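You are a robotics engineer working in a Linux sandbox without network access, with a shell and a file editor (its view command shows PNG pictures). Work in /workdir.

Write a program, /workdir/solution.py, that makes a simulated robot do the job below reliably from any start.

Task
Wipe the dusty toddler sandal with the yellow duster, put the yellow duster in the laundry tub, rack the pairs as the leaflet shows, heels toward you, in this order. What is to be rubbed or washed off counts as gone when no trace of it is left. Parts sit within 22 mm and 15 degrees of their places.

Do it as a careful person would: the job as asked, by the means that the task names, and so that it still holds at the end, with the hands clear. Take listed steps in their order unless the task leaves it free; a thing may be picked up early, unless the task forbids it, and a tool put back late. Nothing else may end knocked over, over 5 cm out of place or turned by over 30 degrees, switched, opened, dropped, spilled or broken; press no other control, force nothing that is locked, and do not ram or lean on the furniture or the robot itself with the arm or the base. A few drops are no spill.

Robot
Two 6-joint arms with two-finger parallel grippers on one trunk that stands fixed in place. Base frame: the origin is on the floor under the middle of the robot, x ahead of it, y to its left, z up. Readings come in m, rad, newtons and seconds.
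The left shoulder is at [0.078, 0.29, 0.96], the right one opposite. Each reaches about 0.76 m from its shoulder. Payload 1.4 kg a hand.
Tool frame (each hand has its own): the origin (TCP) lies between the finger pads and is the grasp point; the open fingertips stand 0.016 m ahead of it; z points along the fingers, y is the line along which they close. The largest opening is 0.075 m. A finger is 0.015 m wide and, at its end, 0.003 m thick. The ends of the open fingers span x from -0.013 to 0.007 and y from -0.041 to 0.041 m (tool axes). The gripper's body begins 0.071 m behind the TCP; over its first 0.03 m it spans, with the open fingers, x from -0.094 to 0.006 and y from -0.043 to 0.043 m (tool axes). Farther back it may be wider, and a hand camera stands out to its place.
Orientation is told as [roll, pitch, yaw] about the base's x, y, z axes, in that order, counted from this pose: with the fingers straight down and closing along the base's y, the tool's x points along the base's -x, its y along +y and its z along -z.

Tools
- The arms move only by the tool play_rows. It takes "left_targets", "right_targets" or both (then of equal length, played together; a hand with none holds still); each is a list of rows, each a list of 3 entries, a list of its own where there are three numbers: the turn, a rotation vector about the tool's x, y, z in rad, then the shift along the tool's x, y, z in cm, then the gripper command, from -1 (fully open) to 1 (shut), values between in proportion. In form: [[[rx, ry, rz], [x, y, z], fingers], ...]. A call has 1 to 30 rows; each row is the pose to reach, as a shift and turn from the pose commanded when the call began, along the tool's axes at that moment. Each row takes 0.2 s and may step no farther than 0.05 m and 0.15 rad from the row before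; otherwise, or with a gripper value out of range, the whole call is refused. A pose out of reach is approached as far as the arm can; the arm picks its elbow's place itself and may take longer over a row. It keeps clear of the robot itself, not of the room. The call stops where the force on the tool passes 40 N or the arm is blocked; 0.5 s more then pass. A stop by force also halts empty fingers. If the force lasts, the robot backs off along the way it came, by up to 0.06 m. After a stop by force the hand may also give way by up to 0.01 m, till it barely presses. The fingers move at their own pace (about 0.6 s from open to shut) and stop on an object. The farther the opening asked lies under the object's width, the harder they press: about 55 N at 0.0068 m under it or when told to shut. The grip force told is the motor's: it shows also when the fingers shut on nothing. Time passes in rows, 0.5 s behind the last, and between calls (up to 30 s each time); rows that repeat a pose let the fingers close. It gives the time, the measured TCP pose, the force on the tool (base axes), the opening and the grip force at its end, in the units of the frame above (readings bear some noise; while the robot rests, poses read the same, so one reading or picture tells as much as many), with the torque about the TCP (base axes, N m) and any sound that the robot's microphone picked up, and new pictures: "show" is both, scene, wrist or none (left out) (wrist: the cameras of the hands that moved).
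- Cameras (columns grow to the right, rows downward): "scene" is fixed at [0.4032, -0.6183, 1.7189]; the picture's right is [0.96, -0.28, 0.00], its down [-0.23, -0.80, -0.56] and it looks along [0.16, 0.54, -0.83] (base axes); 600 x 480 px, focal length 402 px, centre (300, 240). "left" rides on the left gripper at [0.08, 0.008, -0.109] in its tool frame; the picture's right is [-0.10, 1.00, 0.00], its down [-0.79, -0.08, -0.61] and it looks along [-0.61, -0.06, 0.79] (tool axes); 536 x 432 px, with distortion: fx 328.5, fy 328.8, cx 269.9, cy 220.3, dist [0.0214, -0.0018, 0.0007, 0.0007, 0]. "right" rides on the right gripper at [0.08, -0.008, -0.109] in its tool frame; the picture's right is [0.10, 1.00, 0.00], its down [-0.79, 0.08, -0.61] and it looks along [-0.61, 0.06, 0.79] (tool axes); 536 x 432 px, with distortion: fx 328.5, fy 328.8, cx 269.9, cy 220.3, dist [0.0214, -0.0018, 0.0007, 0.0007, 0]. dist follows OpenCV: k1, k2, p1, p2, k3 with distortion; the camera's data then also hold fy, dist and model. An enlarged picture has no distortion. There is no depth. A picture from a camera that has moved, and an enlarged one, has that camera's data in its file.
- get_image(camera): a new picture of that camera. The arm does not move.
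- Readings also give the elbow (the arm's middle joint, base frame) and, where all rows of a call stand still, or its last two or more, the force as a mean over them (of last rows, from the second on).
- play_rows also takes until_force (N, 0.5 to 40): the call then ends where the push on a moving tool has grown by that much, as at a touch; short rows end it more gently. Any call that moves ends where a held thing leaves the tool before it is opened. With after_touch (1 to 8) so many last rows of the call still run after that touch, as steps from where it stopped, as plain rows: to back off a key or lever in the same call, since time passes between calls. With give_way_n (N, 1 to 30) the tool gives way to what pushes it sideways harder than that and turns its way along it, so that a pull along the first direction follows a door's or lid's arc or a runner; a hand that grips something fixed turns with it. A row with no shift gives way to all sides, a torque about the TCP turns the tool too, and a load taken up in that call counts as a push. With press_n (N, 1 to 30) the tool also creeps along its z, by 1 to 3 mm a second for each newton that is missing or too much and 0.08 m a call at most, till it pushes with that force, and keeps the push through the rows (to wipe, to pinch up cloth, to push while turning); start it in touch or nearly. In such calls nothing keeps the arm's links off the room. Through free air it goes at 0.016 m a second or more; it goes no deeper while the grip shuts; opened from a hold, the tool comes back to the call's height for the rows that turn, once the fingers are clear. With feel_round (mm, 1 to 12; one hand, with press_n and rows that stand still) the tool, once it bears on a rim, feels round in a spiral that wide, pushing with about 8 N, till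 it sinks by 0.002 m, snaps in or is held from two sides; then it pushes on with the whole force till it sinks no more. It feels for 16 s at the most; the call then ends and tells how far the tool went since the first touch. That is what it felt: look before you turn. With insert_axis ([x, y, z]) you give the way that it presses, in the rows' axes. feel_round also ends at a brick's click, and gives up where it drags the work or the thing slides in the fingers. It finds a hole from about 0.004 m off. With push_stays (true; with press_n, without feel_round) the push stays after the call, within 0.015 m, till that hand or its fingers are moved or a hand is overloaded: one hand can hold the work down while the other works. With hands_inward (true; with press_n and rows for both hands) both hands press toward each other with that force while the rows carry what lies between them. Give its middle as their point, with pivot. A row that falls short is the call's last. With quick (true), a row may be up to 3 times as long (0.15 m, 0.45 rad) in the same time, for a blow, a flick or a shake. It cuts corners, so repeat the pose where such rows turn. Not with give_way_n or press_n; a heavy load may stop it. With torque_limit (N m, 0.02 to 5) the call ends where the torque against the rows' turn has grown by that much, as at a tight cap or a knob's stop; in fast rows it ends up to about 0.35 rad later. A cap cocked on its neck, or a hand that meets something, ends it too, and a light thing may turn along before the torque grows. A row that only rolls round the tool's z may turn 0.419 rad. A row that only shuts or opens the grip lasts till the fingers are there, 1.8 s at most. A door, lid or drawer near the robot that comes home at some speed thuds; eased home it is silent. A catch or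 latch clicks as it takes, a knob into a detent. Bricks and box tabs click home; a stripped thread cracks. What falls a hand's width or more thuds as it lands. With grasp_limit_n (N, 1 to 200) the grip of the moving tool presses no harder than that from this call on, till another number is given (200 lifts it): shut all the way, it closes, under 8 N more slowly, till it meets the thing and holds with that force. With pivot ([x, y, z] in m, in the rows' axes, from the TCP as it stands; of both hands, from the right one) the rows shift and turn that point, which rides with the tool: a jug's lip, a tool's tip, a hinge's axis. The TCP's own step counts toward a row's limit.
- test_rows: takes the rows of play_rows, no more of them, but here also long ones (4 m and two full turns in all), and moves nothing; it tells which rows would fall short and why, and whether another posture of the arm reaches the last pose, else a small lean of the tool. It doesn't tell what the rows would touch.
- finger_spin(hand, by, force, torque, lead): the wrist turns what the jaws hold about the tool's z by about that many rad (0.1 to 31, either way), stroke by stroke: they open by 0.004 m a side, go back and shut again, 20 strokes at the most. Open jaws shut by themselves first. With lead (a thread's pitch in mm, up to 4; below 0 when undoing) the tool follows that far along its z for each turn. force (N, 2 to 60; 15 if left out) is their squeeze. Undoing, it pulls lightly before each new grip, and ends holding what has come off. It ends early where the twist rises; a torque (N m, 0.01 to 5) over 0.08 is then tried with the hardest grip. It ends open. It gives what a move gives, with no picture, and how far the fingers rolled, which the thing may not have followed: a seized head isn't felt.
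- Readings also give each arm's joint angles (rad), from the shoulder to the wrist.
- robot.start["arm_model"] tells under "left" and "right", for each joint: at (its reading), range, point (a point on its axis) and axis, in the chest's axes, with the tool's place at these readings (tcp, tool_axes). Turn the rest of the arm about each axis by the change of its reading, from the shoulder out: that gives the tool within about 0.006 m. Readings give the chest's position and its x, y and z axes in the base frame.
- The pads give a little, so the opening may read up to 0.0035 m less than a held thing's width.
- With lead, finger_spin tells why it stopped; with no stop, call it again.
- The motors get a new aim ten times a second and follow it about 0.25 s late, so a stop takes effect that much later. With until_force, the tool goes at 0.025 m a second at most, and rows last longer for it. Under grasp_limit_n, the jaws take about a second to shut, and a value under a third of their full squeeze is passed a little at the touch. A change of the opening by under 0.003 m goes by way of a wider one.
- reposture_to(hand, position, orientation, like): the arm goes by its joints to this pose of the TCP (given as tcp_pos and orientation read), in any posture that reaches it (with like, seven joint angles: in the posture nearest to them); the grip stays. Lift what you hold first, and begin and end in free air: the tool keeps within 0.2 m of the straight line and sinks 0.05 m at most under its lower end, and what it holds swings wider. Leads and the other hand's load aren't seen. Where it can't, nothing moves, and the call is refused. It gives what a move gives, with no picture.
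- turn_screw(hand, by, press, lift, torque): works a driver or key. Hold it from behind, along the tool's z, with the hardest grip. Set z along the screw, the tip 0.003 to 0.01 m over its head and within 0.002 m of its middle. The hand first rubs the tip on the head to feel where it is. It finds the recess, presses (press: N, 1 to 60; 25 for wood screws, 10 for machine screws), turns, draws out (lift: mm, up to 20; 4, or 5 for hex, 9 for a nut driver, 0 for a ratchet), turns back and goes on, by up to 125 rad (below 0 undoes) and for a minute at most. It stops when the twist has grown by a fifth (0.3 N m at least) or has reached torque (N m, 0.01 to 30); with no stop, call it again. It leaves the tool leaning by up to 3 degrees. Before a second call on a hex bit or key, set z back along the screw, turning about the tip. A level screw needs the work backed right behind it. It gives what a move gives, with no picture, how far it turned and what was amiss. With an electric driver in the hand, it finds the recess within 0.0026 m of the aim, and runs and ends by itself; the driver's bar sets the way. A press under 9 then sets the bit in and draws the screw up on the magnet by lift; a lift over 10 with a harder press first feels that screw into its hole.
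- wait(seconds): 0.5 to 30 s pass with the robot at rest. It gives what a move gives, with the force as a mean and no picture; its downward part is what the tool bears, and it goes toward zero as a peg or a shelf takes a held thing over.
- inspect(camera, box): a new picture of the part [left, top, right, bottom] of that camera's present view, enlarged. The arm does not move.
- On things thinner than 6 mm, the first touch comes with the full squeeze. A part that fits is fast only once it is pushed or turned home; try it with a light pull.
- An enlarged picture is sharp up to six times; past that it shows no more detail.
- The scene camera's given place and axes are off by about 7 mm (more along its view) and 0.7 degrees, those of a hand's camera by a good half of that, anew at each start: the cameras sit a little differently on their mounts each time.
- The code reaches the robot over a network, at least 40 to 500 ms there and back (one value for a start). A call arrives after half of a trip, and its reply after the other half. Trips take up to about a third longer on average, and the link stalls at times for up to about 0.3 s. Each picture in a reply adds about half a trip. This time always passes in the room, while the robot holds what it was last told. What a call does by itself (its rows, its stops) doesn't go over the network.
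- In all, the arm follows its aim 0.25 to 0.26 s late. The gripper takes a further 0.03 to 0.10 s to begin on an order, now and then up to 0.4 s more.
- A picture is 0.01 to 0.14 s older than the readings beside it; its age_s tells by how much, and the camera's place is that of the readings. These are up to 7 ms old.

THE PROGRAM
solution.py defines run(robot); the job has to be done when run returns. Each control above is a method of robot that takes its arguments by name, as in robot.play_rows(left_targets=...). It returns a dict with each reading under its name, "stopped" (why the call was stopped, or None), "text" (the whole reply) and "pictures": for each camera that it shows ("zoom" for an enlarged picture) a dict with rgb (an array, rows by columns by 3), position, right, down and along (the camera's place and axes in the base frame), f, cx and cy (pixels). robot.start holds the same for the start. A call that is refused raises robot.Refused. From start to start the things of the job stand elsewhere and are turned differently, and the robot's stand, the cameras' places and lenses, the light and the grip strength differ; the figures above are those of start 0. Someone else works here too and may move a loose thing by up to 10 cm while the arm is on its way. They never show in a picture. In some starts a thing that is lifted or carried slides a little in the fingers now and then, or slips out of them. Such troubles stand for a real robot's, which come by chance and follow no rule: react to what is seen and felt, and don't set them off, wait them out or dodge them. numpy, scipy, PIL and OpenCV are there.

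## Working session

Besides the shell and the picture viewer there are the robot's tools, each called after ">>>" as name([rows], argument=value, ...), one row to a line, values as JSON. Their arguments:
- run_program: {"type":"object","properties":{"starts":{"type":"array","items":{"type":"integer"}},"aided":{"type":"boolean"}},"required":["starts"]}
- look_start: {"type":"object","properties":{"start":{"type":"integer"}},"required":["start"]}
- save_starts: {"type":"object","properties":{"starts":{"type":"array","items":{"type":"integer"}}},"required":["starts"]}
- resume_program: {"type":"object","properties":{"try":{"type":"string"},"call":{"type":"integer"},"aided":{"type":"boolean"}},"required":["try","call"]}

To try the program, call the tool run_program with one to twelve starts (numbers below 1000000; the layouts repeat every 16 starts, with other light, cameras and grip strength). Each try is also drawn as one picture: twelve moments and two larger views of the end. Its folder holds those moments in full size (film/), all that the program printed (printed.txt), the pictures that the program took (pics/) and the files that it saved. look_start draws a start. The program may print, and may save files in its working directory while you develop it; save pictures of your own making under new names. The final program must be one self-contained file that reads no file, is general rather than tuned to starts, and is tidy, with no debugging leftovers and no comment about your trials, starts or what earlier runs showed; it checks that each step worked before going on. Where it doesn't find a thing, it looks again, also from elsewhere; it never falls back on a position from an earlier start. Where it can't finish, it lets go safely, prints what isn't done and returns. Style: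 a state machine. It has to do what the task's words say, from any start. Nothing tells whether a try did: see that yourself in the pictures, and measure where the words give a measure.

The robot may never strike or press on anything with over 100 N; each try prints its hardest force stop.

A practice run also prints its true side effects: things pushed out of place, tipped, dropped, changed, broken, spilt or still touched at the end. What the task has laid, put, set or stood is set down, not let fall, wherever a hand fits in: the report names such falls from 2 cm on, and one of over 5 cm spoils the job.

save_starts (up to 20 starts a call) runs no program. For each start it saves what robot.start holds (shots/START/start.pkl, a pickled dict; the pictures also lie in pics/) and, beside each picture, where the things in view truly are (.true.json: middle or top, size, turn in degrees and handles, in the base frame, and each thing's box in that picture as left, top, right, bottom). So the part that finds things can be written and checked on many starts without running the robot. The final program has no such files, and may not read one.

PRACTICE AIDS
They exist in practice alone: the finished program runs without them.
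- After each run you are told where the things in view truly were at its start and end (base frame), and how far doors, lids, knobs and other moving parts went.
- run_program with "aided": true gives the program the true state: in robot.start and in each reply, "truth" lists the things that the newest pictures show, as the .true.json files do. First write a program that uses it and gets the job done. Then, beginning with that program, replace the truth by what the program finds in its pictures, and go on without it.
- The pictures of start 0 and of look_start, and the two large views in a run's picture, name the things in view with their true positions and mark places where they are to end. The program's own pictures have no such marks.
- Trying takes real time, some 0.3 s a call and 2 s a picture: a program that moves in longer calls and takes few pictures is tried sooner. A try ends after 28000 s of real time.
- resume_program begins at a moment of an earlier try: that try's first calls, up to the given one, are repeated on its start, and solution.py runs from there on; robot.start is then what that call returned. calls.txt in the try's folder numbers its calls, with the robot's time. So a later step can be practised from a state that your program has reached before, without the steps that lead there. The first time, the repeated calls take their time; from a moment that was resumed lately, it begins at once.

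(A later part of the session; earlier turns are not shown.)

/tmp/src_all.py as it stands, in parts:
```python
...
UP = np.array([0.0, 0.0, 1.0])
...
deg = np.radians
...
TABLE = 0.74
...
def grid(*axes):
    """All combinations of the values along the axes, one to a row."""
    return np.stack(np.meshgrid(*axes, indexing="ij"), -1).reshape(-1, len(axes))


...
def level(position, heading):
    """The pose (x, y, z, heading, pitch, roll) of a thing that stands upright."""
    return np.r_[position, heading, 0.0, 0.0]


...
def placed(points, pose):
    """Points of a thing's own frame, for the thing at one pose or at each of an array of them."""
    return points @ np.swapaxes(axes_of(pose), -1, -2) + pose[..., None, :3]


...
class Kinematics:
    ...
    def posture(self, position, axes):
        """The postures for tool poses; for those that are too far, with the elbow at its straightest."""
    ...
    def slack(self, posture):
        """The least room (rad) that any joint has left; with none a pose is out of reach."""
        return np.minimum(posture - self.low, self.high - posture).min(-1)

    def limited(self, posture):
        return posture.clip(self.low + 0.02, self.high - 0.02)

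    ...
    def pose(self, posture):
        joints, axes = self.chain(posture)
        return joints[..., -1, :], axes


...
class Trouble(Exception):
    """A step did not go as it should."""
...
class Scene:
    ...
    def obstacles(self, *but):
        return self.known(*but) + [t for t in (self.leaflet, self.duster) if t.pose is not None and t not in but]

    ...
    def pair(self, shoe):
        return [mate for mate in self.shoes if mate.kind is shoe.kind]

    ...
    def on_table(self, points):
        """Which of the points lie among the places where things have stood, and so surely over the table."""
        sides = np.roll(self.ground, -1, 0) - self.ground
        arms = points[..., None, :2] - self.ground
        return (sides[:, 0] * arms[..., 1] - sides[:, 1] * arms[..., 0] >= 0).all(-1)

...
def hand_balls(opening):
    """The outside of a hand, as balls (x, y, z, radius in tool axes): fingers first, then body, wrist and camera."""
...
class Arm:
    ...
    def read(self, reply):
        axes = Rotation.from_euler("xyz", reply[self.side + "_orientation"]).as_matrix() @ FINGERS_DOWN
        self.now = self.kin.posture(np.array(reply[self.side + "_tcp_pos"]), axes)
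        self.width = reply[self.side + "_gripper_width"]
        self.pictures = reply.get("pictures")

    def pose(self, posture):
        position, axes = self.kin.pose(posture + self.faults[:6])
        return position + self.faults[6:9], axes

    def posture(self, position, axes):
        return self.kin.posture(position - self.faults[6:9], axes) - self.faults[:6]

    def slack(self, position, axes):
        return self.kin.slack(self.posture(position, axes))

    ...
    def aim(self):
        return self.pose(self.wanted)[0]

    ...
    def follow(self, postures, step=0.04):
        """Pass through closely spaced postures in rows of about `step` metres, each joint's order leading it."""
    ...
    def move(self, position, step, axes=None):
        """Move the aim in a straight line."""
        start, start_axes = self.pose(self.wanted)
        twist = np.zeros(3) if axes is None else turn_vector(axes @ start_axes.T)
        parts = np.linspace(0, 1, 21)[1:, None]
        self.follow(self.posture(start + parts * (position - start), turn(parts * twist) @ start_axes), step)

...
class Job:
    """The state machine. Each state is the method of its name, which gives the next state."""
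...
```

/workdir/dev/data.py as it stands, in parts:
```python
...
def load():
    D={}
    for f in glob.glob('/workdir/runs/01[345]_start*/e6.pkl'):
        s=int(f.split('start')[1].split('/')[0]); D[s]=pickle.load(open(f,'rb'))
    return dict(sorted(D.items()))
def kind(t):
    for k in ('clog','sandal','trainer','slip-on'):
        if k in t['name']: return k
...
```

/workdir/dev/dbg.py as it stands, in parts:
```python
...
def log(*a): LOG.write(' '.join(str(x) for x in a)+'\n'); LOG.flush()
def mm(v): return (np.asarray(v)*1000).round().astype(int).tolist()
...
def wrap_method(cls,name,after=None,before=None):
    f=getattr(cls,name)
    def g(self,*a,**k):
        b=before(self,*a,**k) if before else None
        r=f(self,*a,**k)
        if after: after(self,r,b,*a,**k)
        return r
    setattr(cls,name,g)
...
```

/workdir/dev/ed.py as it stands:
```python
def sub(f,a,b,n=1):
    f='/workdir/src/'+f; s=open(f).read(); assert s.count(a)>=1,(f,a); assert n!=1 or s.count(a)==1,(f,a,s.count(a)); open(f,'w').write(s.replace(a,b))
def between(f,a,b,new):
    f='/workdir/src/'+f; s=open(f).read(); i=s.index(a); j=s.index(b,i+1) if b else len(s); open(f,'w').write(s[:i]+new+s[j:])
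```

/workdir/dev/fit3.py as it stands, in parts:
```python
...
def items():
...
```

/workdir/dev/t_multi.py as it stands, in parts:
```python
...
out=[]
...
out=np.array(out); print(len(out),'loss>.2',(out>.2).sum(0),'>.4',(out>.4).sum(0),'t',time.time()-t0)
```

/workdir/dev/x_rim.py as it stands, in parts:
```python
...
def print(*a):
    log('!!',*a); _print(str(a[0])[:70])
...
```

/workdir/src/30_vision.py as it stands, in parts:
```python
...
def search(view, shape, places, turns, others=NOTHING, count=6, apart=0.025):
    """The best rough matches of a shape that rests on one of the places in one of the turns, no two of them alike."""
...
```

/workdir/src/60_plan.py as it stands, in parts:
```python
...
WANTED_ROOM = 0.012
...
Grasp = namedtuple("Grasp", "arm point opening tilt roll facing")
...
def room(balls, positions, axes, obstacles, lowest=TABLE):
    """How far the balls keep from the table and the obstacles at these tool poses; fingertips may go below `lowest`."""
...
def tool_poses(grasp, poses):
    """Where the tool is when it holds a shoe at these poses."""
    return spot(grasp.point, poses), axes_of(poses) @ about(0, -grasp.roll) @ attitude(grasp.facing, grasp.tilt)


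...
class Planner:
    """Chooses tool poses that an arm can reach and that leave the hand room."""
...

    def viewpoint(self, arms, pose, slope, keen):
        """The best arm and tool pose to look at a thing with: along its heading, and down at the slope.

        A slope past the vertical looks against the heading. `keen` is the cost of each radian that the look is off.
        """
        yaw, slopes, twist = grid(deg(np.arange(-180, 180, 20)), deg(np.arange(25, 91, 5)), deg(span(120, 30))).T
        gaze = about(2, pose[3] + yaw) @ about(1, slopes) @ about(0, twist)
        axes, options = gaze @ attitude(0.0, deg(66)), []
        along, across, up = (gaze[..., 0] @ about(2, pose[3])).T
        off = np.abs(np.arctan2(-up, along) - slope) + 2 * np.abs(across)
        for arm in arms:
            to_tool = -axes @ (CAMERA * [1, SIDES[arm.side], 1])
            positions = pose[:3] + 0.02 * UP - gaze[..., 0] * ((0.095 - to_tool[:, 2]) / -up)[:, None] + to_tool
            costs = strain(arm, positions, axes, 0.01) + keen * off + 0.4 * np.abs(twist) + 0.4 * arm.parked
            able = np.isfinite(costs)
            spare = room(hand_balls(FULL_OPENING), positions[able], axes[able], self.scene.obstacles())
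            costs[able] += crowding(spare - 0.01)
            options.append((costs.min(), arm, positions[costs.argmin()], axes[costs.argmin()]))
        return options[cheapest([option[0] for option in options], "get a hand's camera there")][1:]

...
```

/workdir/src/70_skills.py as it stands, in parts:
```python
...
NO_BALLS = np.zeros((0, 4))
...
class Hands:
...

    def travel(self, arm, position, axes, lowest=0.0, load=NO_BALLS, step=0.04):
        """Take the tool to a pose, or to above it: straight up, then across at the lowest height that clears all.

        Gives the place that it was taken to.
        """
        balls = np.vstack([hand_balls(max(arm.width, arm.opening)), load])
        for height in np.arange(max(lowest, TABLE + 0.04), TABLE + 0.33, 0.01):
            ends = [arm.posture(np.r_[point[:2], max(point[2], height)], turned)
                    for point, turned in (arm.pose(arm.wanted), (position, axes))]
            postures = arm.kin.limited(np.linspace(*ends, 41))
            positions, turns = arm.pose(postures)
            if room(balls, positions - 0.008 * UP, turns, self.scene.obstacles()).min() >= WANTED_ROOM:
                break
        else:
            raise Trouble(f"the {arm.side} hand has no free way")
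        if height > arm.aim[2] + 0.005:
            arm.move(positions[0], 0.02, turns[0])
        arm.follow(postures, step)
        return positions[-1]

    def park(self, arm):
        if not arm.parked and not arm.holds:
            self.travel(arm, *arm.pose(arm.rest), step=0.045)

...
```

View /workdir/dev/a.png

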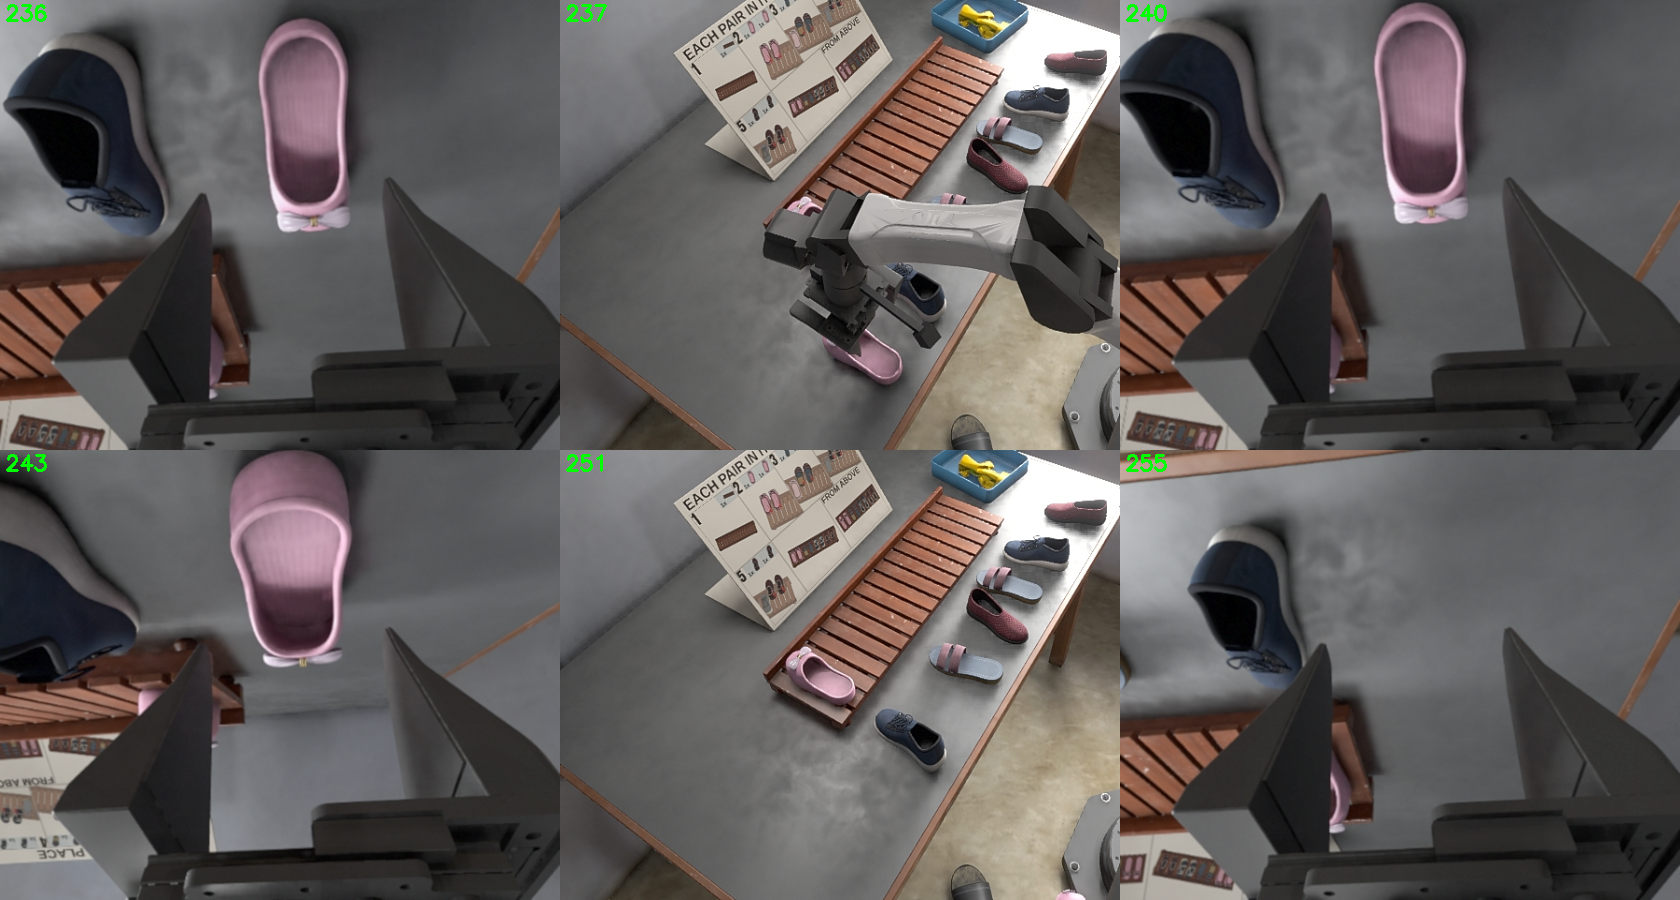

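```bash
cd /workdir && cat > dev/slips.py <<'EOF'
import sys,glob,pickle,numpy as np
for r in sorted(glob.glob(sys.argv[1])):
    try: calls,snaps=pickle.load(open(r+'/rec.pkl','rb'))
    except Exception: continue
    for i,(n,name,k,rep) in enumerate(calls):
        if rep.get('stopped') and 'left the tool' in rep['stopped']:
            side='left' if '(left' in rep['stopped'] else 'right'
            p=np.array(rep[side+'_tcp_pos']); j=i-1
            while side+'_tcp_pos' not in calls[j][3]: j-=1
            p0=np.array(calls[j][3][side+'_tcp_pos']); o=np.degrees(calls[j][3][side+'_orientation']).round()
            def shoes(t): return [x for x in t if 'toddler' in x['name'] and 'rack' not in x['name'] and 'centre' in x]
            B=None
            for c in calls[:i][::-1]:
                T=shoes(c[3].get('truth') or [])
                if T:
                    B=min(T,key=lambda t:np.linalg.norm(np.array(t['centre'][:2])-p0[:2])); break
            A=None
            if B:
              for c in calls[i+1:i+12]:
                T=[t for t in shoes(c[3].get('truth') or []) if t['name']==B['name']]
                if T:
                    a=min(T,key=lambda t:np.linalg.norm(np.array(t['centre'][:2])-B['centre'][:2]))
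                    if A is None or np.linalg.norm(np.subtract(a['centre'],B['centre']))<np.linalg.norm(np.subtract(A['centre'],B['centre']))-.01: A=a
            if A: print(r[5:],n,B['name'][-7:],rep['stopped'][11:17],'dtcp',((p-p0)*1000).round(),'pitch',o[1],'from',np.round(B['centre'][:2],2),'yaw',B['yaw'],'d',(np.subtract(A['centre'],B['centre'])*1000).round(),'tilt',A['tilt'],'w',rep[side+'_gripper_width'])
            else: print(r[5:],n,'no truth',((p-p0)*1000).round())
EOF
python3 dev/slips.py 'runs/0[234]*'
```

```text
020_start5 279 slip-on row 5  dtcp [-5. -0. 75.] pitch -47.0 from [ 0.54 -0.27] yaw -89.0 d [-16.   1.   0.] tilt 0 w 0.0
022_start19 161 er clog row 8  dtcp [203.  69.  13.] pitch -39.0 from [0.51 0.23] yaw -91.0 d [ 80.  17. -47.] tilt 23 w 0.0
022_start19 279 trainer row 8  dtcp [ 3. -0. 97.] pitch 1.0 from [ 0.5  -0.17] yaw -92.0 d [-33.  -1.   0.] tilt 0 w 0.0
022_start28 293 trainer row 2  dtcp [11.  5.  7.] pitch -58.0 from [ 0.48 -0.14] yaw -93.0 d [0. 0. 0.] tilt 0 w 0.0
022_start28 390 trainer row 5  dtcp [-4. -3. 71.] pitch -53.0 from [ 0.53 -0.09] yaw -90.0 d [-24.  -5.   0.] tilt 0 w 0.0
022_start29 188  sandal row 5  dtcp [-4.  4. 71.] pitch -34.0 from [0.49 0.08] yaw -90.0 d [-11.   7.   0.] tilt 0 w 0.0
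022_start30 172 er clog row 6  dtcp [ -4.  -2. 100.] pitch -28.0 from [0.54 0.48] yaw -64.0 d [-23.  -6.  -1.] tilt 0 w 0.0
022_start30 236  sandal row 5  dtcp [-2.  4. 82.] pitch -46.0 from [ 0.49 -0.16] yaw -88.0 d [-17.   6.   0.] tilt 0 w 0.0002
022_start30 337 trainer row 1  dtcp [ 1. -0.  1.] pitch -2.0 from [0.48 0.3 ] yaw -112.0 d [0. 0. 0.] tilt 0 w 0.0002
024_start30 73 er clog row 7  dtcp [  1.  -0. 101.] pitch -33.0 from [0.54 0.47] yaw -63.0 d [-8. -3.  0.] tilt 0 w 0.0001
025_start23 154 er clog row 8  dtcp [187.  96.   5.] pitch -38.0 from [0.53 0.21] yaw -89.0 d [145.  58. -26.] tilt 0 w 0.0
025_start28 280 trainer row 4  dtcp [ 2.  1. 70.] pitch -56.0 from [ 0.54 -0.22] yaw -84.0 d [-17.  -4.   0.] tilt 0 w 0.0
025_start29 355 slip-on row 6  dtcp [  1.   0. 101.] pitch -33.0 from [ 0.5  -0.41] yaw -15.0 d [ -5. -23.   0.] tilt 0 w 0.0
025_start32 130 er clog row 8  dtcp [195.  82.   5.] pitch -39.0 from [0.52 0.22] yaw -83.0 d [165.  53. -27.] tilt 0 w 0.0001
026_start36 68 er clog row 5  dtcp [ 1. -2. 70.] pitch -38.0 from [0.54 0.22] yaw -83.0 d [-17.  -6.   0.] tilt 0 w 0.0002
033_start48 217  sandal row 7  dtcp [-33.   1.   1.] pitch -18.0 from [ 0.53 -0.11] yaw 69.0 d [ -1. -11. -43.] tilt 0 w 0.0
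033_start48 387 slip-on row 6  dtcp [ -1.  -1. 110.] pitch -41.0 from [ 0.58 -0.36] yaw -18.0 d [-14. -22.   0.] tilt 0 w 0.0
033_start51 285 trainer row 1  dtcp [-0. -3. -0.] pitch 0.0 from [0.52 0.34] yaw -120.0 d [0. 0. 0.] tilt 0 w 0.0003
033_start62 263 trainer row 6  dtcp [ -12. -155.    0.] pitch -7.0 from [0.49 0.3 ] yaw -110.0 d [-13. -48. -25.] tilt 0 w 0.0
034_start70 161 er clog row 3  dtcp [33.  7.  2.] pitch -39.0 from [0.52 0.2 ] yaw -80.0 d [-1. -2. -2.] tilt 0 w 0.0002
034_start72 227 er clog row 2  dtcp [-0.  1.  1.] pitch -2.0 from [0.52 0.5 ] yaw 43.0 d [0. 0. 0.] tilt 0 w 0.0002
034_start72 432 trainer row 8  dtcp [  2.  -1. 135.] pitch -52.0 from [0.5  0.15] yaw -86.0 d [-29.  -1.   0.] tilt 0 w 0.0
034_start77 311  sandal row 2  dtcp [ 5.  6. -1.] pitch -39.0 from [ 0.47 -0.14] yaw -78.0 d [0. 0. 0.] tilt 0 w 0.0001
038_start67 170  sandal row 9  dtcp [181. 185.   6.] pitch -47.0 from [ 0.53 -0.1 ] yaw -87.0 d [157. 152. -19.] tilt 0 w 0.0
038_start68 186  sandal row 1  dtcp [ 1.  0. -0.] pitch -44.0 from [0.51 0.13] yaw -88.0 d [0. 0. 0.] tilt 0 w 0.0
038_start76 212  sandal row 5  dtcp [-0. -1. 78.] pitch -17.0 from [ 0.52 -0.12] yaw 75.0 d [ 21. -15.   0.] tilt 0 w 0.0
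038_start76 213  sandal row 1  dtcp [-0.  0.  0.] pitch -17.0 from [ 0.54 -0.14] yaw 75.0 d [0. 0. 0.] tilt 0 w 0.0
039_start80 193 er clog row 7  dtcp [  0.  -1. 105.] pitch -39.0 from [0.5  0.46] yaw -33.0 d [ -9. -11.   0.] tilt 0 w 0.0002
039_start80 266  sandal row 3  dtcp [-7.  1.  1.] pitch -18.0 from [ 0.52 -0.11] yaw 68.0 d [ 12.  -4. -27.] tilt 0 w 0.0
039_start80 387 trainer row 8  dtcp [ -4.  -9. 122.] pitch -54.0 from [0.53 0.15] yaw -88.0 d [-36.  -5.   0.] tilt 0 w 0.0001
039_start83 224  sandal row 5  dtcp [ 1. -1. 70.] pitch -44.0 from [0.52 0.12] yaw -87.0 d [-7.  0.  0.] tilt 0 w 0.0
041_start93 66 trainer row 7  dtcp [ -33. -118.   93.] pitch -36.0 from [ 0.48 -0.3 ] yaw -61.0 d [0. 0. 0.] tilt 0 w 0.0
044_start44 236  sandal row 9  dtcp [147. 172.   8.] pitch -45.0 from [ 0.55 -0.11] yaw -136.0 d [127. 147. -20.] tilt 0 w 0.0
```

```bash
cd /workdir && cp solution.py dev/solution_047.py && rm -rf dev/src_047 && cp -r src dev/src_047 && python3 dev/final2.py 'runs/047_*' && cat dev/x_drop.py dev/x_skipduster.py dev/ed.py
```

```text
# deliberate drops during carries (practice only)
RNG=np.random.default_rng(int(time.time()*1000)%100000); ARMED=[False]; DROPS={}
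_travel=Hands.travel
def travel(self,arm,position,axes,lowest=0.0,load=NO_BALLS,step=0.04):
    if len(load) and not DROPS.get(arm.load.name) and RNG.random()<0.6:
        _follow=arm.follow
        def follow(postures,step=0.04):
            if len(postures)!=41: return _follow(postures,step)
            k=RNG.integers(4,38); _play=arm.play
            def play(orders,**o):
                (start,sa),(positions,axes)=arm.kin.pose(arm.ordered),arm.kin.pose(orders)
                turns,shifts=turn_vector(sa.T@axes),100*(positions-start)@sa
                op=float(np.clip(1-2*(arm.width+.014)/FULL_OPENING,-1,1))
                rows=[[b.tolist(),s.tolist(),1.0 if i<len(turns)-2 else op] for i,(b,s) in enumerate(zip(turns,shifts))]
                r=arm.robot.play_rows(**{arm.side+'_targets':rows}); arm.read(r); arm.ordered=orders[-1] if not r['stopped'] else arm.now
            arm.play=play
            try: _follow(postures[:k+3],step)
            finally: del arm.play
            DROPS[arm.load.name]=True; log('   DROP',arm.robot.n,arm.load.name,mm(arm.position))
            arm.opening=min(arm.width+.005,.075); arm.shift(.03*UP,.015); name=arm.load.name; arm.load.held=False; arm.load.last_place=arm.position; arm.load=None
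            raise Trouble('test drop '+name)
        arm.follow=follow
        try: return _travel(self,arm,position,axes,lowest,load,step)
        finally: del arm.follow
    return _travel(self,arm,position,axes,lowest,load,step)
Hands.travel=travel
Job.MOST_SETBACKS=22; Job.MOST_STEPS=230
_la=Job.look_around
def look_around(job):
    try: return _la(job)
    except Trouble as t: print(t); return State.DONE
Job.look_around=look_around
def print(*a):
    log('!!',*a)
    if 'test drop' not in str(a): _print(*a)
def tilts(sc,r,b,cover):
    T=[(t['name'],t['tilt'],mm(t['centre'])) for t in sc.robot.truth or [] if t.get('tilt',0)>3 and 'toddler' in t['name']]
    if T: log('   TILT',T)
wrap_method(Scene,'survey',tilts)
def setup(job):
    job.clean_looks=4; job.stowed=True
    job.note_duster=lambda: None
def sub(f,a,b,n=1):
    f='/workdir/src/'+f; s=open(f).read(); assert s.count(a)>=1,(f,a); assert n!=1 or s.count(a)==1,(f,a,s.count(a)); open(f,'w').write(s.replace(a,b))
def between(f,a,b,new):
    f='/workdir/src/'+f; s=open(f).read(); i=s.index(a); j=s.index(b,i+1) if b else len(s); open(f,'w').write(s[:i]+new+s[j:])
```

View /workdir/dev/a.png

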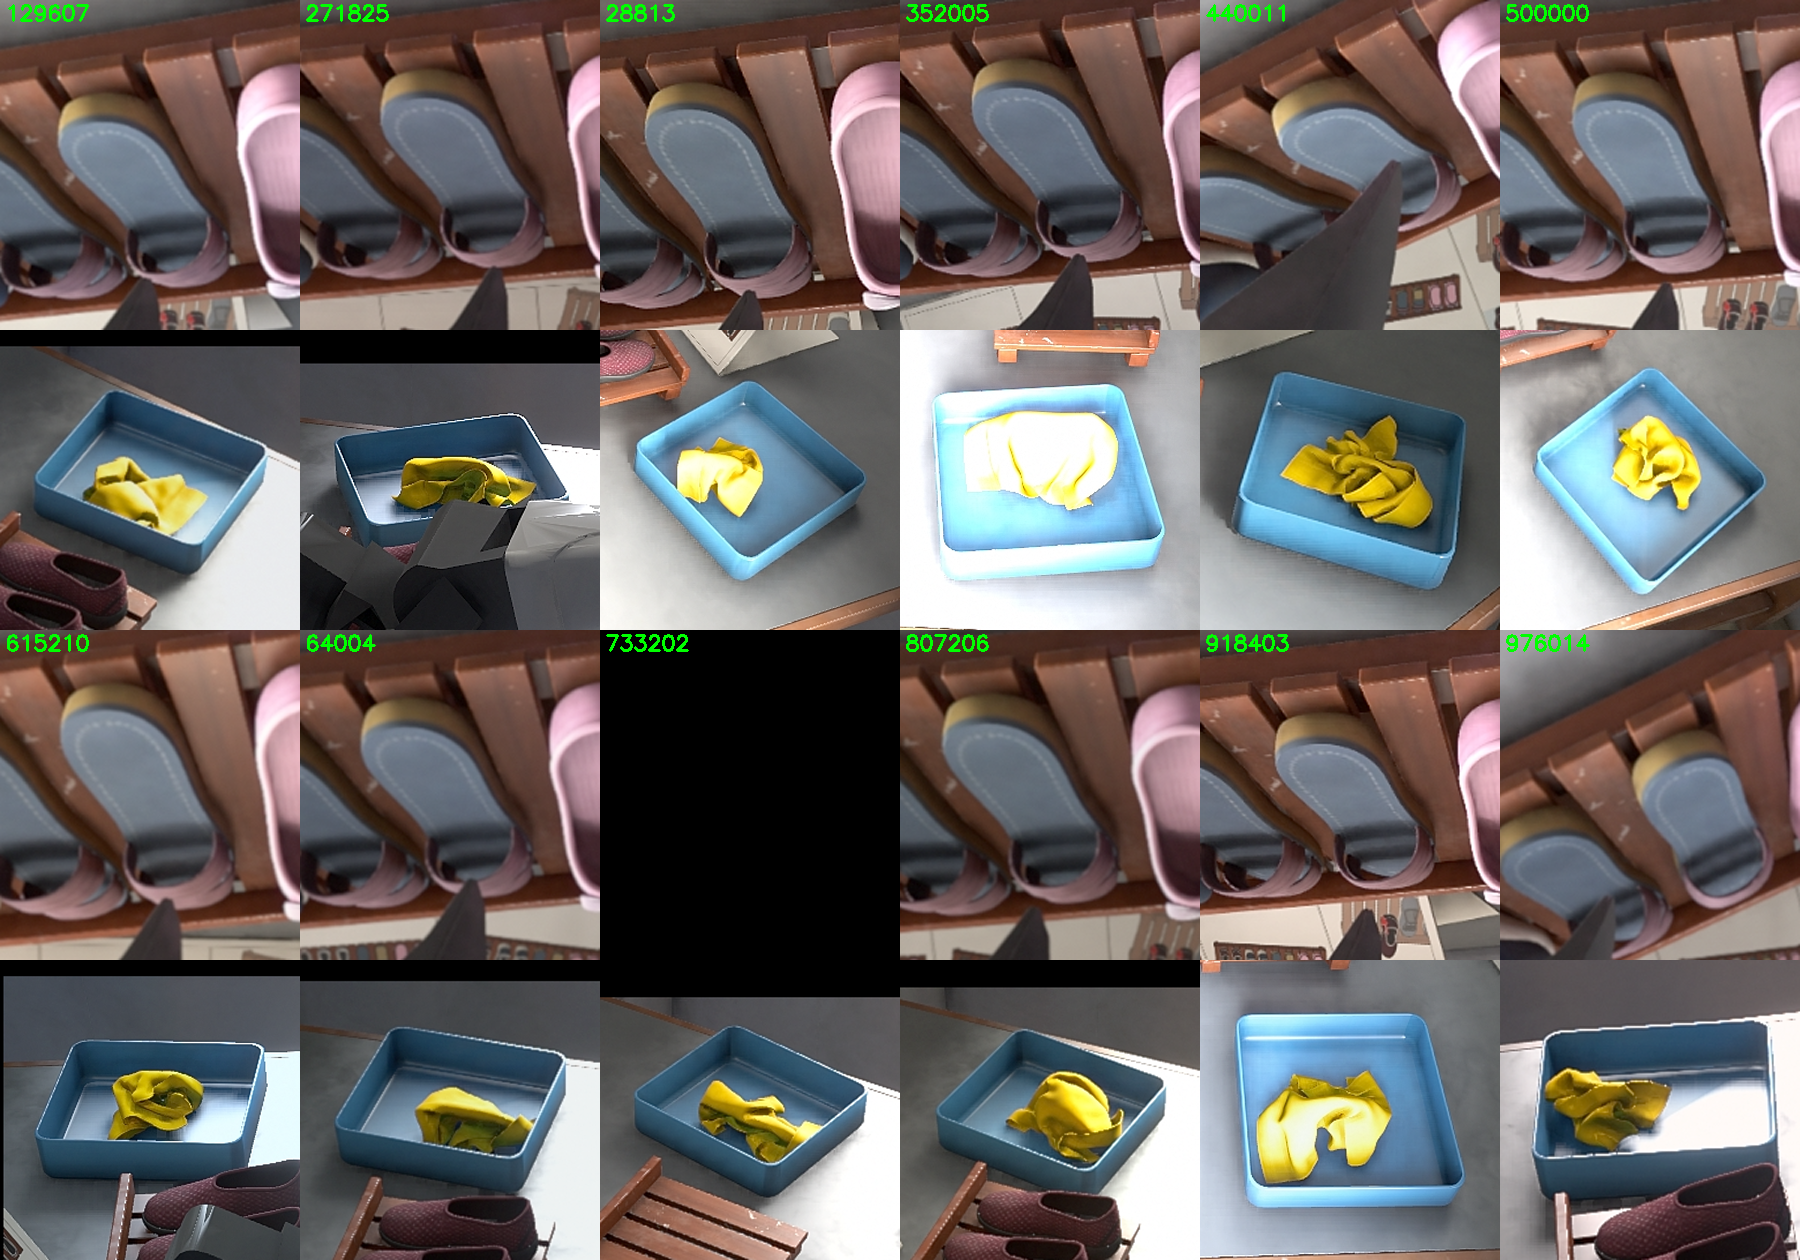

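```bash
cd /workdir && python3 - <<'EOF'
exec(open('dev/ed.py').read())
sub('70_skills.py','''load=NO_BALLS, step=0.04):
        """Take the tool to a pose, or to above it: straight up, then across at the lowest height that clears all.
''','''load=NO_BALLS, step=0.04):
        """Take the tool to a pose, or to above it: up, then across at the lowest height that clears all.
''')
sub('70_skills.py','''        for height in np.arange(max(lowest, TABLE + 0.04), TABLE + 0.33, 0.01):
            ends = [arm.posture(np.r_[point[:2], max(point[2], height)], turned)
                    for point, turned in (arm.pose(arm.wanted), (position, axes))]
''','''        way_up = self.planner.way_up(arm, balls) if len(load) else UP
        for height in np.arange(max(lowest, TABLE + 0.04), TABLE + 0.33, 0.01):
            ends = [arm.posture(point + max(height - point[2], 0) * way, turned)
                    for point, turned, way in ((*arm.pose(arm.wanted), way_up), (position, axes, UP))]
''')
sub('60_plan.py','''    def viewpoint(self, arms''','''    def way_up(self, arm, balls):
        """The way, per metre of height, to raise a loaded hand: in from the table's edge as far as there is room."""
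        start, axes = arm.pose(arm.wanted)
        inward = (self.scene.rack.pose[:3] - start) * [1, 0.15, 0]
        ways = UP + np.array([[2.0], [1.4], [0.7], [0.0]]) * inward
        paths = start + np.arange(0.0, 0.125, 0.01)[:, None] * ways[:, None]
        axes = np.tile(axes, (paths.shape[1], 1, 1))
        rooms = np.minimum([room(balls, path, axes, self.scene.obstacles()) for path in paths], 2 * WANTED_ROOM)
        able = ((rooms > rooms[-1] - 0.003) & (arm.slack(paths, axes) > 0.03)).all(1)
        return ways[able.argmax()] if able.any() else UP

    def viewpoint(self, arms''')
EOF
cat > dev/x_wayup.py <<'EOF'
wrap_method(Planner,'way_up',lambda p,r,b,arm,balls:log('   wayup',arm.load.name,mm(arm.aim),r.round(2)))
EOF
dev/build.sh && python3 dev/lint.py && dev/build.sh dbg dev/x_skipduster.py dev/x_wayup.py; cat dev/build.sh
```

```text
2087 solution.py
unused ['_', 'align', 'approach', 'check_dust', 'choose', 'examine', 'fetch_duster', 'give_up', 'look_around', 'recover', 'stow_duster', 'tell_feet', 'unhook']
undefined []
long lines []
blank runs []
2186 solution.py
#!/bin/bash
# build.sh            -> clean program;  build.sh dbg [extra.py] -> with logging
cd /workdir; cat src/*.py > solution.py
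if [ "$1" = dbg ]; then cat dev/dbg.py >> solution.py; shift; for f in "$@"; do cat $f >> solution.py; done; fi
python3 -m py_compile solution.py && wc -l solution.py
```

>>> run_program(starts=[733202,64004,1003,1000], aided=true)

```text
start 733202: the program ran to its end; ended at 2967 s after 895 calls; force stops 0; side effects: tr trainer r on the floor; picture: runs/048_start733202/film.png
truly, at the start (base frame, m): yellow duster middle [0.732, 0.449, 0.751]; dusty toddler sandal middle [0.525, 0.122, 0.763], turned -79.0 degrees; tub top [0.784, -0.41, 0.744], turned -99.0 degrees; toddler clog middle [0.524, 0.219, 0.765], turned -89.0 degrees; toddler clog middle [0.528, 0.456, 0.765], turned 26.0 degrees; toddler sandal middle [0.543, -0.097, 0.763], turned -86.0 degrees; toddler trainer middle [0.533, -0.205, 0.775], turned -77.0 degrees; toddler trainer middle [0.534, 0.301, 0.775], turned -100.0 degrees; toddler slip-on middle [0.511, -0.378, 0.767], turned -68.0 degrees; toddler slip-on middle [0.522, -0.001, 0.767], turned 78.0 degrees
truly, at the end (base frame, m): yellow duster middle [0.732, 0.449, 0.751]; dusty toddler sandal middle [0.716, 0.156, 0.803], turned -90.0 degrees; tub top [0.784, -0.41, 0.744], turned -99.0 degrees; toddler clog middle [0.715, 0.305, 0.805], turned -90.0 degrees; toddler clog middle [0.714, 0.237, 0.805], turned -90.0 degrees; toddler sandal middle [0.715, 0.089, 0.803], turned -89.0 degrees; toddler trainer middle [0.711, 0.009, 0.815], turned -94.0 degrees; toddler trainer middle [0.285, 0.195, 0.023], turned 154.0 degrees; toddler slip-on middle [0.511, -0.378, 0.767], turned -68.0 degrees; toddler slip-on middle [0.522, -0.001, 0.767], turned 78.0 degrees
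PLACE: the right hand was stopped: stopped in row 7 (right hand): the held thing left the tool; the commanded pose is now the measured one
EXAMINE: the right trainer is not where it was
EXAMINE: the right trainer is not where it was
EXAMINE: the right trainer is not where it was
LOOK_AROUND: not to be found: right trainer
EXAMINE: the right trainer is not where it was
LOOK_AROUND: not to be found: right trainer
LOOK_AROUND: not to be found: right trainer
LOOK_AROUND: not to be found: right trainer
LOOK_AROUND: not to be found: right trainer
LOOK_AROUND: not to be found: right trainer
LOOK_AROUND: not to be found: right trainer
EXAMINE: the right trainer is not where it was
LOOK_AROUND: not to be found: right trainer
Not done: the right trainer is not racked; the left slip-on is not racked; the right slip-on is not racked

start 64004: the program ran to its end; ended at 556 s after 326 calls; force stops 0; side effects: none; picture: runs/048_start64004/film.png
truly, at the start (base frame, m): yellow duster middle [0.732, 0.449, 0.751]; dusty toddler sandal middle [0.521, 0.136, 0.763], turned -90.0 degrees; tub top [0.776, -0.411, 0.744], turned -93.0 degrees; toddler clog middle [0.538, 0.223, 0.765], turned -83.0 degrees; toddler clog middle [0.473, 0.469, 0.765], turned 18.0 degrees; toddler sandal middle [0.542, -0.143, 0.763], turned -85.0 degrees; toddler trainer middle [0.559, -0.306, 0.775], turned -89.0 degrees; toddler trainer middle [0.522, 0.322, 0.775], turned -74.0 degrees; toddler slip-on middle [0.569, -0.457, 0.767], turned -117.0 degrees; toddler slip-on middle [0.533, 0.006, 0.767], turned -63.0 degrees
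truly, at the end (base frame, m): yellow duster middle [0.732, 0.449, 0.751]; dusty toddler sandal middle [0.721, 0.154, 0.803], turned -88.0 degrees; tub top [0.776, -0.411, 0.744], turned -93.0 degrees; toddler clog middle [0.717, 0.307, 0.805], turned -88.0 degrees; toddler clog middle [0.719, 0.234, 0.805], turned -90.0 degrees; toddler sandal middle [0.718, 0.085, 0.803], turned -90.0 degrees; toddler trainer middle [0.719, 0.01, 0.815], turned -88.0 degrees; toddler trainer middle [0.714, -0.051, 0.815], turned -84.0 degrees; toddler slip-on middle [0.711, -0.136, 0.807], turned -90.0 degrees; toddler slip-on middle [0.715, -0.202, 0.807], turned -90.0 degrees
Done.

start 1003: the program ran to its end; ended at 502 s after 306 calls; force stops 0; side effects: none; picture: runs/048_start1003/film.png
truly, at the start (base frame, m): yellow duster middle [0.632, 0.349, 0.751]; dusty toddler sandal middle [0.441, -0.016, 0.763], turned -94.0 degrees; tub top [0.756, -0.49, 0.744], turned -59.0 degrees; toddler clog middle [0.432, 0.125, 0.765], turned -71.0 degrees; toddler clog middle [0.447, 0.363, 0.765], turned -86.0 degrees; toddler sandal middle [0.394, -0.229, 0.763], turned 21.0 degrees; toddler trainer middle [0.483, -0.528, 0.775], turned -121.0 degrees; toddler trainer middle [0.421, 0.227, 0.775], turned 89.0 degrees; toddler slip-on middle [0.464, -0.416, 0.767], turned -92.0 degrees; toddler slip-on middle [0.423, -0.103, 0.767], turned 88.0 degrees; toddler shoe rack middle [0.621, -0.05, 0.771], turned -90.0 degrees
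truly, at the end (base frame, m): yellow duster middle [0.632, 0.349, 0.751]; dusty toddler sandal middle [0.613, 0.053, 0.803], turned -90.0 degrees; tub top [0.756, -0.49, 0.744], turned -59.0 degrees; toddler clog middle [0.611, 0.201, 0.805], turned -88.0 degrees; toddler clog middle [0.612, 0.134, 0.805], turned -90.0 degrees; toddler sandal middle [0.613, -0.018, 0.803], turned -92.0 degrees; toddler trainer middle [0.618, -0.093, 0.815], turned -91.0 degrees; toddler trainer middle [0.617, -0.151, 0.815], turned -84.0 degrees; toddler slip-on middle [0.615, -0.238, 0.807], turned -91.0 degrees; toddler slip-on middle [0.615, -0.304, 0.807], turned -90.0 degrees
Done.

start 1000: the program ran to its end; ended at 769 s after 376 calls; force stops 0; side effects: none; picture: runs/048_start1000/film.png
truly, at the start (base frame, m): yellow duster middle [0.732, 0.449, 0.751]; dusty toddler sandal middle [0.535, 0.102, 0.763], turned -82.0 degrees; tub top [0.76, -0.406, 0.744], turned -79.0 degrees; toddler clog middle [0.512, 0.219, 0.765], turned -70.0 degrees; toddler clog middle [0.519, 0.503, 0.765], turned 40.0 degrees; toddler sandal middle [0.517, -0.116, 0.763], turned -88.0 degrees; toddler trainer middle [0.53, -0.243, 0.775], turned -108.0 degrees; toddler trainer middle [0.524, 0.337, 0.775], turned -106.0 degrees; toddler slip-on middle [0.541, -0.403, 0.767], turned -90.0 degrees; toddler slip-on middle [0.545, 0.019, 0.767], turned -90.0 degrees
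truly, at the end (base frame, m): yellow duster middle [0.732, 0.449, 0.751]; dusty toddler sandal middle [0.715, 0.155, 0.803], turned -90.0 degrees; tub top [0.76, -0.406, 0.744], turned -79.0 degrees; toddler clog middle [0.716, 0.304, 0.805], turned -89.0 degrees; toddler clog middle [0.716, 0.236, 0.805], turned -89.0 degrees; toddler sandal middle [0.718, 0.085, 0.803], turned -91.0 degrees; toddler trainer middle [0.717, 0.007, 0.815], turned -92.0 degrees; toddler trainer middle [0.712, -0.054, 0.815], turned -85.0 degrees; toddler slip-on middle [0.716, -0.141, 0.807], turned -91.0 degrees; toddler slip-on middle [0.717, -0.204, 0.807], turned -90.0 degrees
PLACE: the left trainer does not come down on the rack
Done.
```

```bash
cd /workdir && cp dev/solution_047.py solution.py; grep -n -B14 -A8 "STOP" runs/048_start733202/log.txt | grep -v -E "sight#|settle" | cut -c1-170; grep -h wayup runs/048_start733202/log.txt runs/048_start1000/log.txt; python3 - <<'EOF'
import pickle,numpy as np
calls,snaps=pickle.load(open('runs/048_start733202/rec.pkl','rb'))
i=[k for k,c in enumerate(calls) if c[3].get('stopped')][0]
for n,name,k,r in calls[i-2:i+5]:
    print(n,name,r.get('time_s'),r.get('right_tcp_pos'),r.get('right_orientation'),r.get('right_gripper_width'),[(t['centre'],t['tilt'],t['yaw']) for t in r.get('truth') or [] if 'trainer' in t['name']])
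print([l for l in calls[i][3]['text'].split('\n') if not l.startswith(('left','right_j','right_e','chest'))])
EOF
```

```text
225-     right trainer moved[-3, -1] -1  true[508, 149, 740] 0 tilt0 d[0, 2] -1
226-245 t412 SURVEY 
227-247 t412 CHOOSE 
228-247 t412 APPROACH right trainer right tilt54 st-0.05 roll0 f0 -> [712, -56, 780] 0 cost1.35
230-     right trainer moved[-1, -2] -1  true[508, 149, 740] 0 tilt0 d[-1, -1] -1
231-250 t424 PICK 
233-     right trainer moved[0, 0] -0  true[508, 149, 740] 0 tilt0 d[-1, -1] -2
236-   grip#257 right right trainer w0.0437 at[456, 150, 779]
237-257 t438 PLACE 
238-   wayup right trainer [456, 150, 780] [ 0.19 -0.01  1.  ]
239:   STOP 258 stopped in row 7 (right hand): the held thing left the tool; the commanded pose is now the measured one
240-   SOUND 258 ['heard: thud']
241-!! PLACE: the right hand was stopped: stopped in row 7 (right hand): the held thing left the tool; the commanded pose is now the measured one
242-258 t441 RECOVER 
243-   grip#259 right right trainer w0.0003 at[480, 146, 913]
244-260 t447 SURVEY 
245-262 t447 CHOOSE 
246-262 t447 SEARCH 
247-   found right trainer None
   wayup left clog [485, 219, 767] [ 0.47 -0.05  1.  ]
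   wayup right clog [544, 422, 766] [0. 0. 1.]
   wayup right clog [497, 434, 767] [ 0.45 -0.11  1.  ]
   wayup left sandal [485, 114, 758] [ 0.47 -0.02  1.  ]
   wayup right sandal [494, -99, 756] [0. 0. 1.]
   wayup left trainer [494, -211, 781] [0. 0. 1.]
   wayup left trainer [478, -168, 780] [0. 0. 1.]
   wayup right trainer [496, 311, 781] [0. 0. 1.]
   wayup right trainer [456, 150, 780] [ 0.19 -0.01  1.  ]
   wayup left clog [471, 195, 767] [ 0.49 -0.05  1.  ]
   wayup right clog [537, 466, 766] [0. 0. 1.]
   wayup right clog [487, 418, 768] [ 0.46 -0.11  1.  ]
   wayup left sandal [492, 86, 758] [ 0.16 -0.    1.  ]
   wayup right sandal [472, -128, 758] [0.17 0.02 1.  ]
   wayup left trainer [484, -234, 784] [0.32 0.06 1.  ]
   wayup left trainer [648, 1, 821] [0. 0. 1.]
   wayup left trainer [655, 1, 910] [0. 0. 1.]
   wayup left trainer [475, -61, 782] [0.48 0.03 1.  ]
   wayup right trainer [481, 338, 781] [0. 0. 1.]
   wayup right trainer [460, 137, 780] [0. 0. 1.]
   wayup left slip-on [497, -412, 773] [0.44 0.14 1.  ]
   wayup right slip-on [493, 9, 773] [0. 0. 1.]
256 play_rows 436.0 [0.458, 0.1464, 0.7809] [-0.068, -0.957, 0.011] 0.0748 [([0.711, 0.009, 0.815], 0, -94.0), ([0.508, 0.149, 0.775], 0, -90.0)]
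257 play_rows 437.8 [0.4582, 0.1474, 0.7824] [-0.068, -0.957, 0.012] 0.0437 [([0.711, 0.009, 0.815], 0, -94.0), ([0.508, 0.148, 0.775], 0, -89.0)]
258 play_rows 440.9 [0.4825, 0.1426, 0.9167] [-0.077, -0.944, 0.021] 0.0003 [([0.711, 0.009, 0.815], 0, -94.0), ([0.285, 0.195, 0.023], 94, 153.0)]
259 play_rows 442.2 [0.4825, 0.1426, 0.9165] [-0.077, -0.944, 0.021] 0.0003 [([0.711, 0.009, 0.815], 0, -94.0), ([0.285, 0.195, 0.023], 94, 154.0)]
260 play_rows 447.4 [0.1635, -0.5298, 0.9585] [-0.003, -0.028, -1.152] 0.061 [([0.711, 0.009, 0.815], 0, -94.0), ([0.285, 0.195, 0.023], 94, 154.0)]
261 inspect None None None None [([0.711, 0.009, 0.815], 0, -94.0), ([0.285, 0.195, 0.023], 94, 154.0)]
262 inspect None None None None [([0.711, 0.009, 0.815], 0, -94.0), ([0.285, 0.195, 0.023], 94, 154.0)]
['time_s: 440.9', 'right_tcp_pos: [0.4825, 0.1426, 0.9167]', 'right_orientation: [-0.077, -0.944, 0.021]', 'right_wrist_force: [-0.2, 0.5, -0.1]', 'right_ft_torque: [0.02, 0.02, -0.02]', 'right_gripper_width: 0.0003', 'right_gripper_force: 34.2', "right joints allow a turn about the tool's z of: [1.222, -0.175]", 'heard: thud', 'stopped in row 7 (right hand): the held thing left the tool; the commanded pose is now the measured one']
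```

```bash
cd /workdir && python3 - <<'EOF'
exec(open('dev/ed.py').read())
between('70_skills.py','''        """Take the tool to a pose, or to above it''','''    def park(self, arm):''','''        """Take the tool up and across to a pose, or to above it; see Planner.route. Gives where it was taken."""
        legs = self.planner.route(arm, position, axes, lowest, load)
        start, start_axes = arm.pose(legs[0, 0])
        if start[2] > arm.aim[2] + 0.005:
            arm.move(start, 0.02, start_axes)
        for leg in legs:
            arm.follow(leg, step)
        return arm.aim

''')
sub('60_plan.py','''    def viewpoint(self, arms''','''    def route(self, arm, position, axes, lowest, load):
        """The legs, as rows of postures, of the lowest way across to a pose that clears all.

        A load is kept low: it goes round things, by a corner in front of the pose, rather than over them.
        """
        balls, way_up, detours = np.vstack([hand_balls(max(arm.width, arm.opening)), load]), UP, [[]]
        if len(load):
            way_up = self.way_up(arm, balls)
            detours += [[(corner, axes, UP)] for corner in position + grid([-0.1, -0.14, -0.17], [-0.04, 0.04], [0.0])
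                        if self.scene.on_table(corner) and arm.slack(corner, axes) > 0.03]
        heights = np.arange(max(lowest, TABLE + 0.04), TABLE + 0.33, 0.01)
        for height, corners in sorted(product(heights, detours), key=lambda pair: pair[0] + 0.015 * len(pair[1])):
            ends = [arm.posture(point + max(height - point[2], 0) * way, turned)
                    for point, turned, way in ((*arm.pose(arm.wanted), way_up), *corners, (position, axes, UP))]
            legs = arm.kin.limited(np.linspace(ends[:-1], ends[1:], 41, axis=1))
            positions, turns = arm.pose(np.vstack(legs))
            if room(balls, positions - 0.008 * UP, turns, self.scene.obstacles()).min() >= WANTED_ROOM:
                return legs
        raise Trouble(f"the {arm.side} hand has no free way")

    def viewpoint(self, arms''')
EOF
cat src/*.py > /tmp/new.py; cat > dev/routes.py <<'EOF'
import sys,glob,pickle,re,time,types
exec(open('/tmp/new.py').read())
np.set_printoptions(precision=2,suppress=True)
start=pickle.load(open(sorted(glob.glob('/workdir/shots/*/start.pkl'))[0],'rb'))
robot=types.SimpleNamespace(start=start); job=Job(robot); sc=job.scene
T={t.name:t for t in [sc.rack,sc.tub,sc.duster,sc.leaflet]+sc.shoes}
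for r in sorted(sum((glob.glob(a) for a in sys.argv[1:]),[])):
    calls,snaps=pickle.load(open(r+'/rec.pkl','rb')); out=[]; t0=time.time()
    L=open(r+'/log.txt').read().split('\n'); moves=[];m=None
    for l in L:
        if ' APPROACH ' in l: m=re.search(r'APPROACH (\w+ [\w-]+) (\w+) tilt(-?\d+) st(\S+) roll(-?\d+) f(\d) -> (\[.*\]) (-?\d+)',l)
        if l.endswith(' PLACE '): moves.append(m); m=None
    for s,m in zip([s for s in snaps if s['tag']=='PLACE'],moves):
        if not m: continue
        for n,p in s['poses'].items(): T[n].pose=p
        sc.ground=s['ground']; shoe=T[m[1]]; arm=job.arms[m[2]=='right']; a=s['arms'][m[2]]
        arm.faults,arm.wanted,arm.opening,arm.width=a['faults'],a['wanted'],0,.044
        g=Grasp(arm,(float(m[4]),0,shoe.kind.grip_height),.061,deg(int(m[3])),0,np.pi*(m[6]!='0')); target=level(np.array(eval(m[7]))/1000,deg(int(m[8])))
        position,axes=tool_poses(g,target); o=(placed(shoe.shape.points[::2],target)-position)@axes; load=np.c_[o,np.zeros(len(o))]
        legs=job.planner.route(arm,position,axes,position[2]+.03,load); p=arm.pose(legs[0,0])[0]
        sc.ground=np.array([[0,0],[.01,0],[0,.01]]); d=arm.pose(job.planner.route(arm,position,axes,position[2]+.03,load)[0,0])[0]
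        if d[2]-arm.aim[2]>.085: out.append(f"{m[1][0]}{m[1].split()[1][:2]}{'' if target[2]>.75 else '_'} {100*(d[2]-arm.aim[2]):.0f}>{100*(p[2]-arm.aim[2]):.0f}{'*'*(len(legs)-1)}@{100*(p[0]-sc.rack.pose[0]+.31):.0f}")
    print(r.split('start')[1],' | '.join(out),f'{time.time()-t0:.0f}s')
EOF
OMP_NUM_THREADS=1 python3 dev/routes.py 'runs/044_*' 'runs/048_*'
```

```text
43 rcl 11>9*@12 | rsa 10>10@14 | rtr 13>11*@13 | rsl 16>13*@14 1s
44 rcl 12>9*@17 | rtr 13>10*@8 | lsl 12>8*@12 | rsl 12>6*@10 0s
47 rcl 12>9*@14 | rtr 13>11*@8 | rsl 14>11*@10 0s
82 rcl 11>11@14 | rtr 13>11*@7 | rsl 13>7*@10 0s
92 rcl 12>9*@17 | rsa 9>9@13 | rtr 14>7*@6 | lsl 11>7*@14 | rsl 13>11*@11 0s
93 rcl 12>10*@21 | rtr 13>11*@7 | rsl 14>11*@11 0s
94 rcl 11>11@18 | rtr 12>12@10 | rsl 14>12*@13 0s
95 rcl 13>9*@13 | rtr 13>11*@9 | lsl 10>10@17 | rsl 14>11*@10 0s
96 rcl 11>11@12 | rsa 9>9@10 | rtr 13>11*@8 | lsl 10>10@16 | rsl 14>11*@8 0s
97 rcl 14>10*@11 | rtr 13>11*@8 | lsl 9>7*@11 | rsl 13>7*@9 0s
98 rcl 11>9*@13 | rsa 9>9@8 | rtr 14>12*@7 | rsl 14>7*@10 0s
99 rcl 12>9*@10 | rsa 9>9@7 | rtr 14>11*@8 | rsl 14>11*@10 0s
1000 rcl 11>9*@11 | rsa 9>9@8 | rtr 13>7*@5 | rsl 13>11*@9 0s
1003 rcl 11>9*@13 | rsa 10>10@14 | rtr 13>7*@10 | rsl 13>10*@13 0s
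64004 rcl 13>10*@8 | rsa 9>9@8 | rtr 13>7*@6 | rsl 13>11*@11 0s
733202 rcl 11>9*@13 | rsa 9>9@8 | rtr 13>11*@7 0s
```

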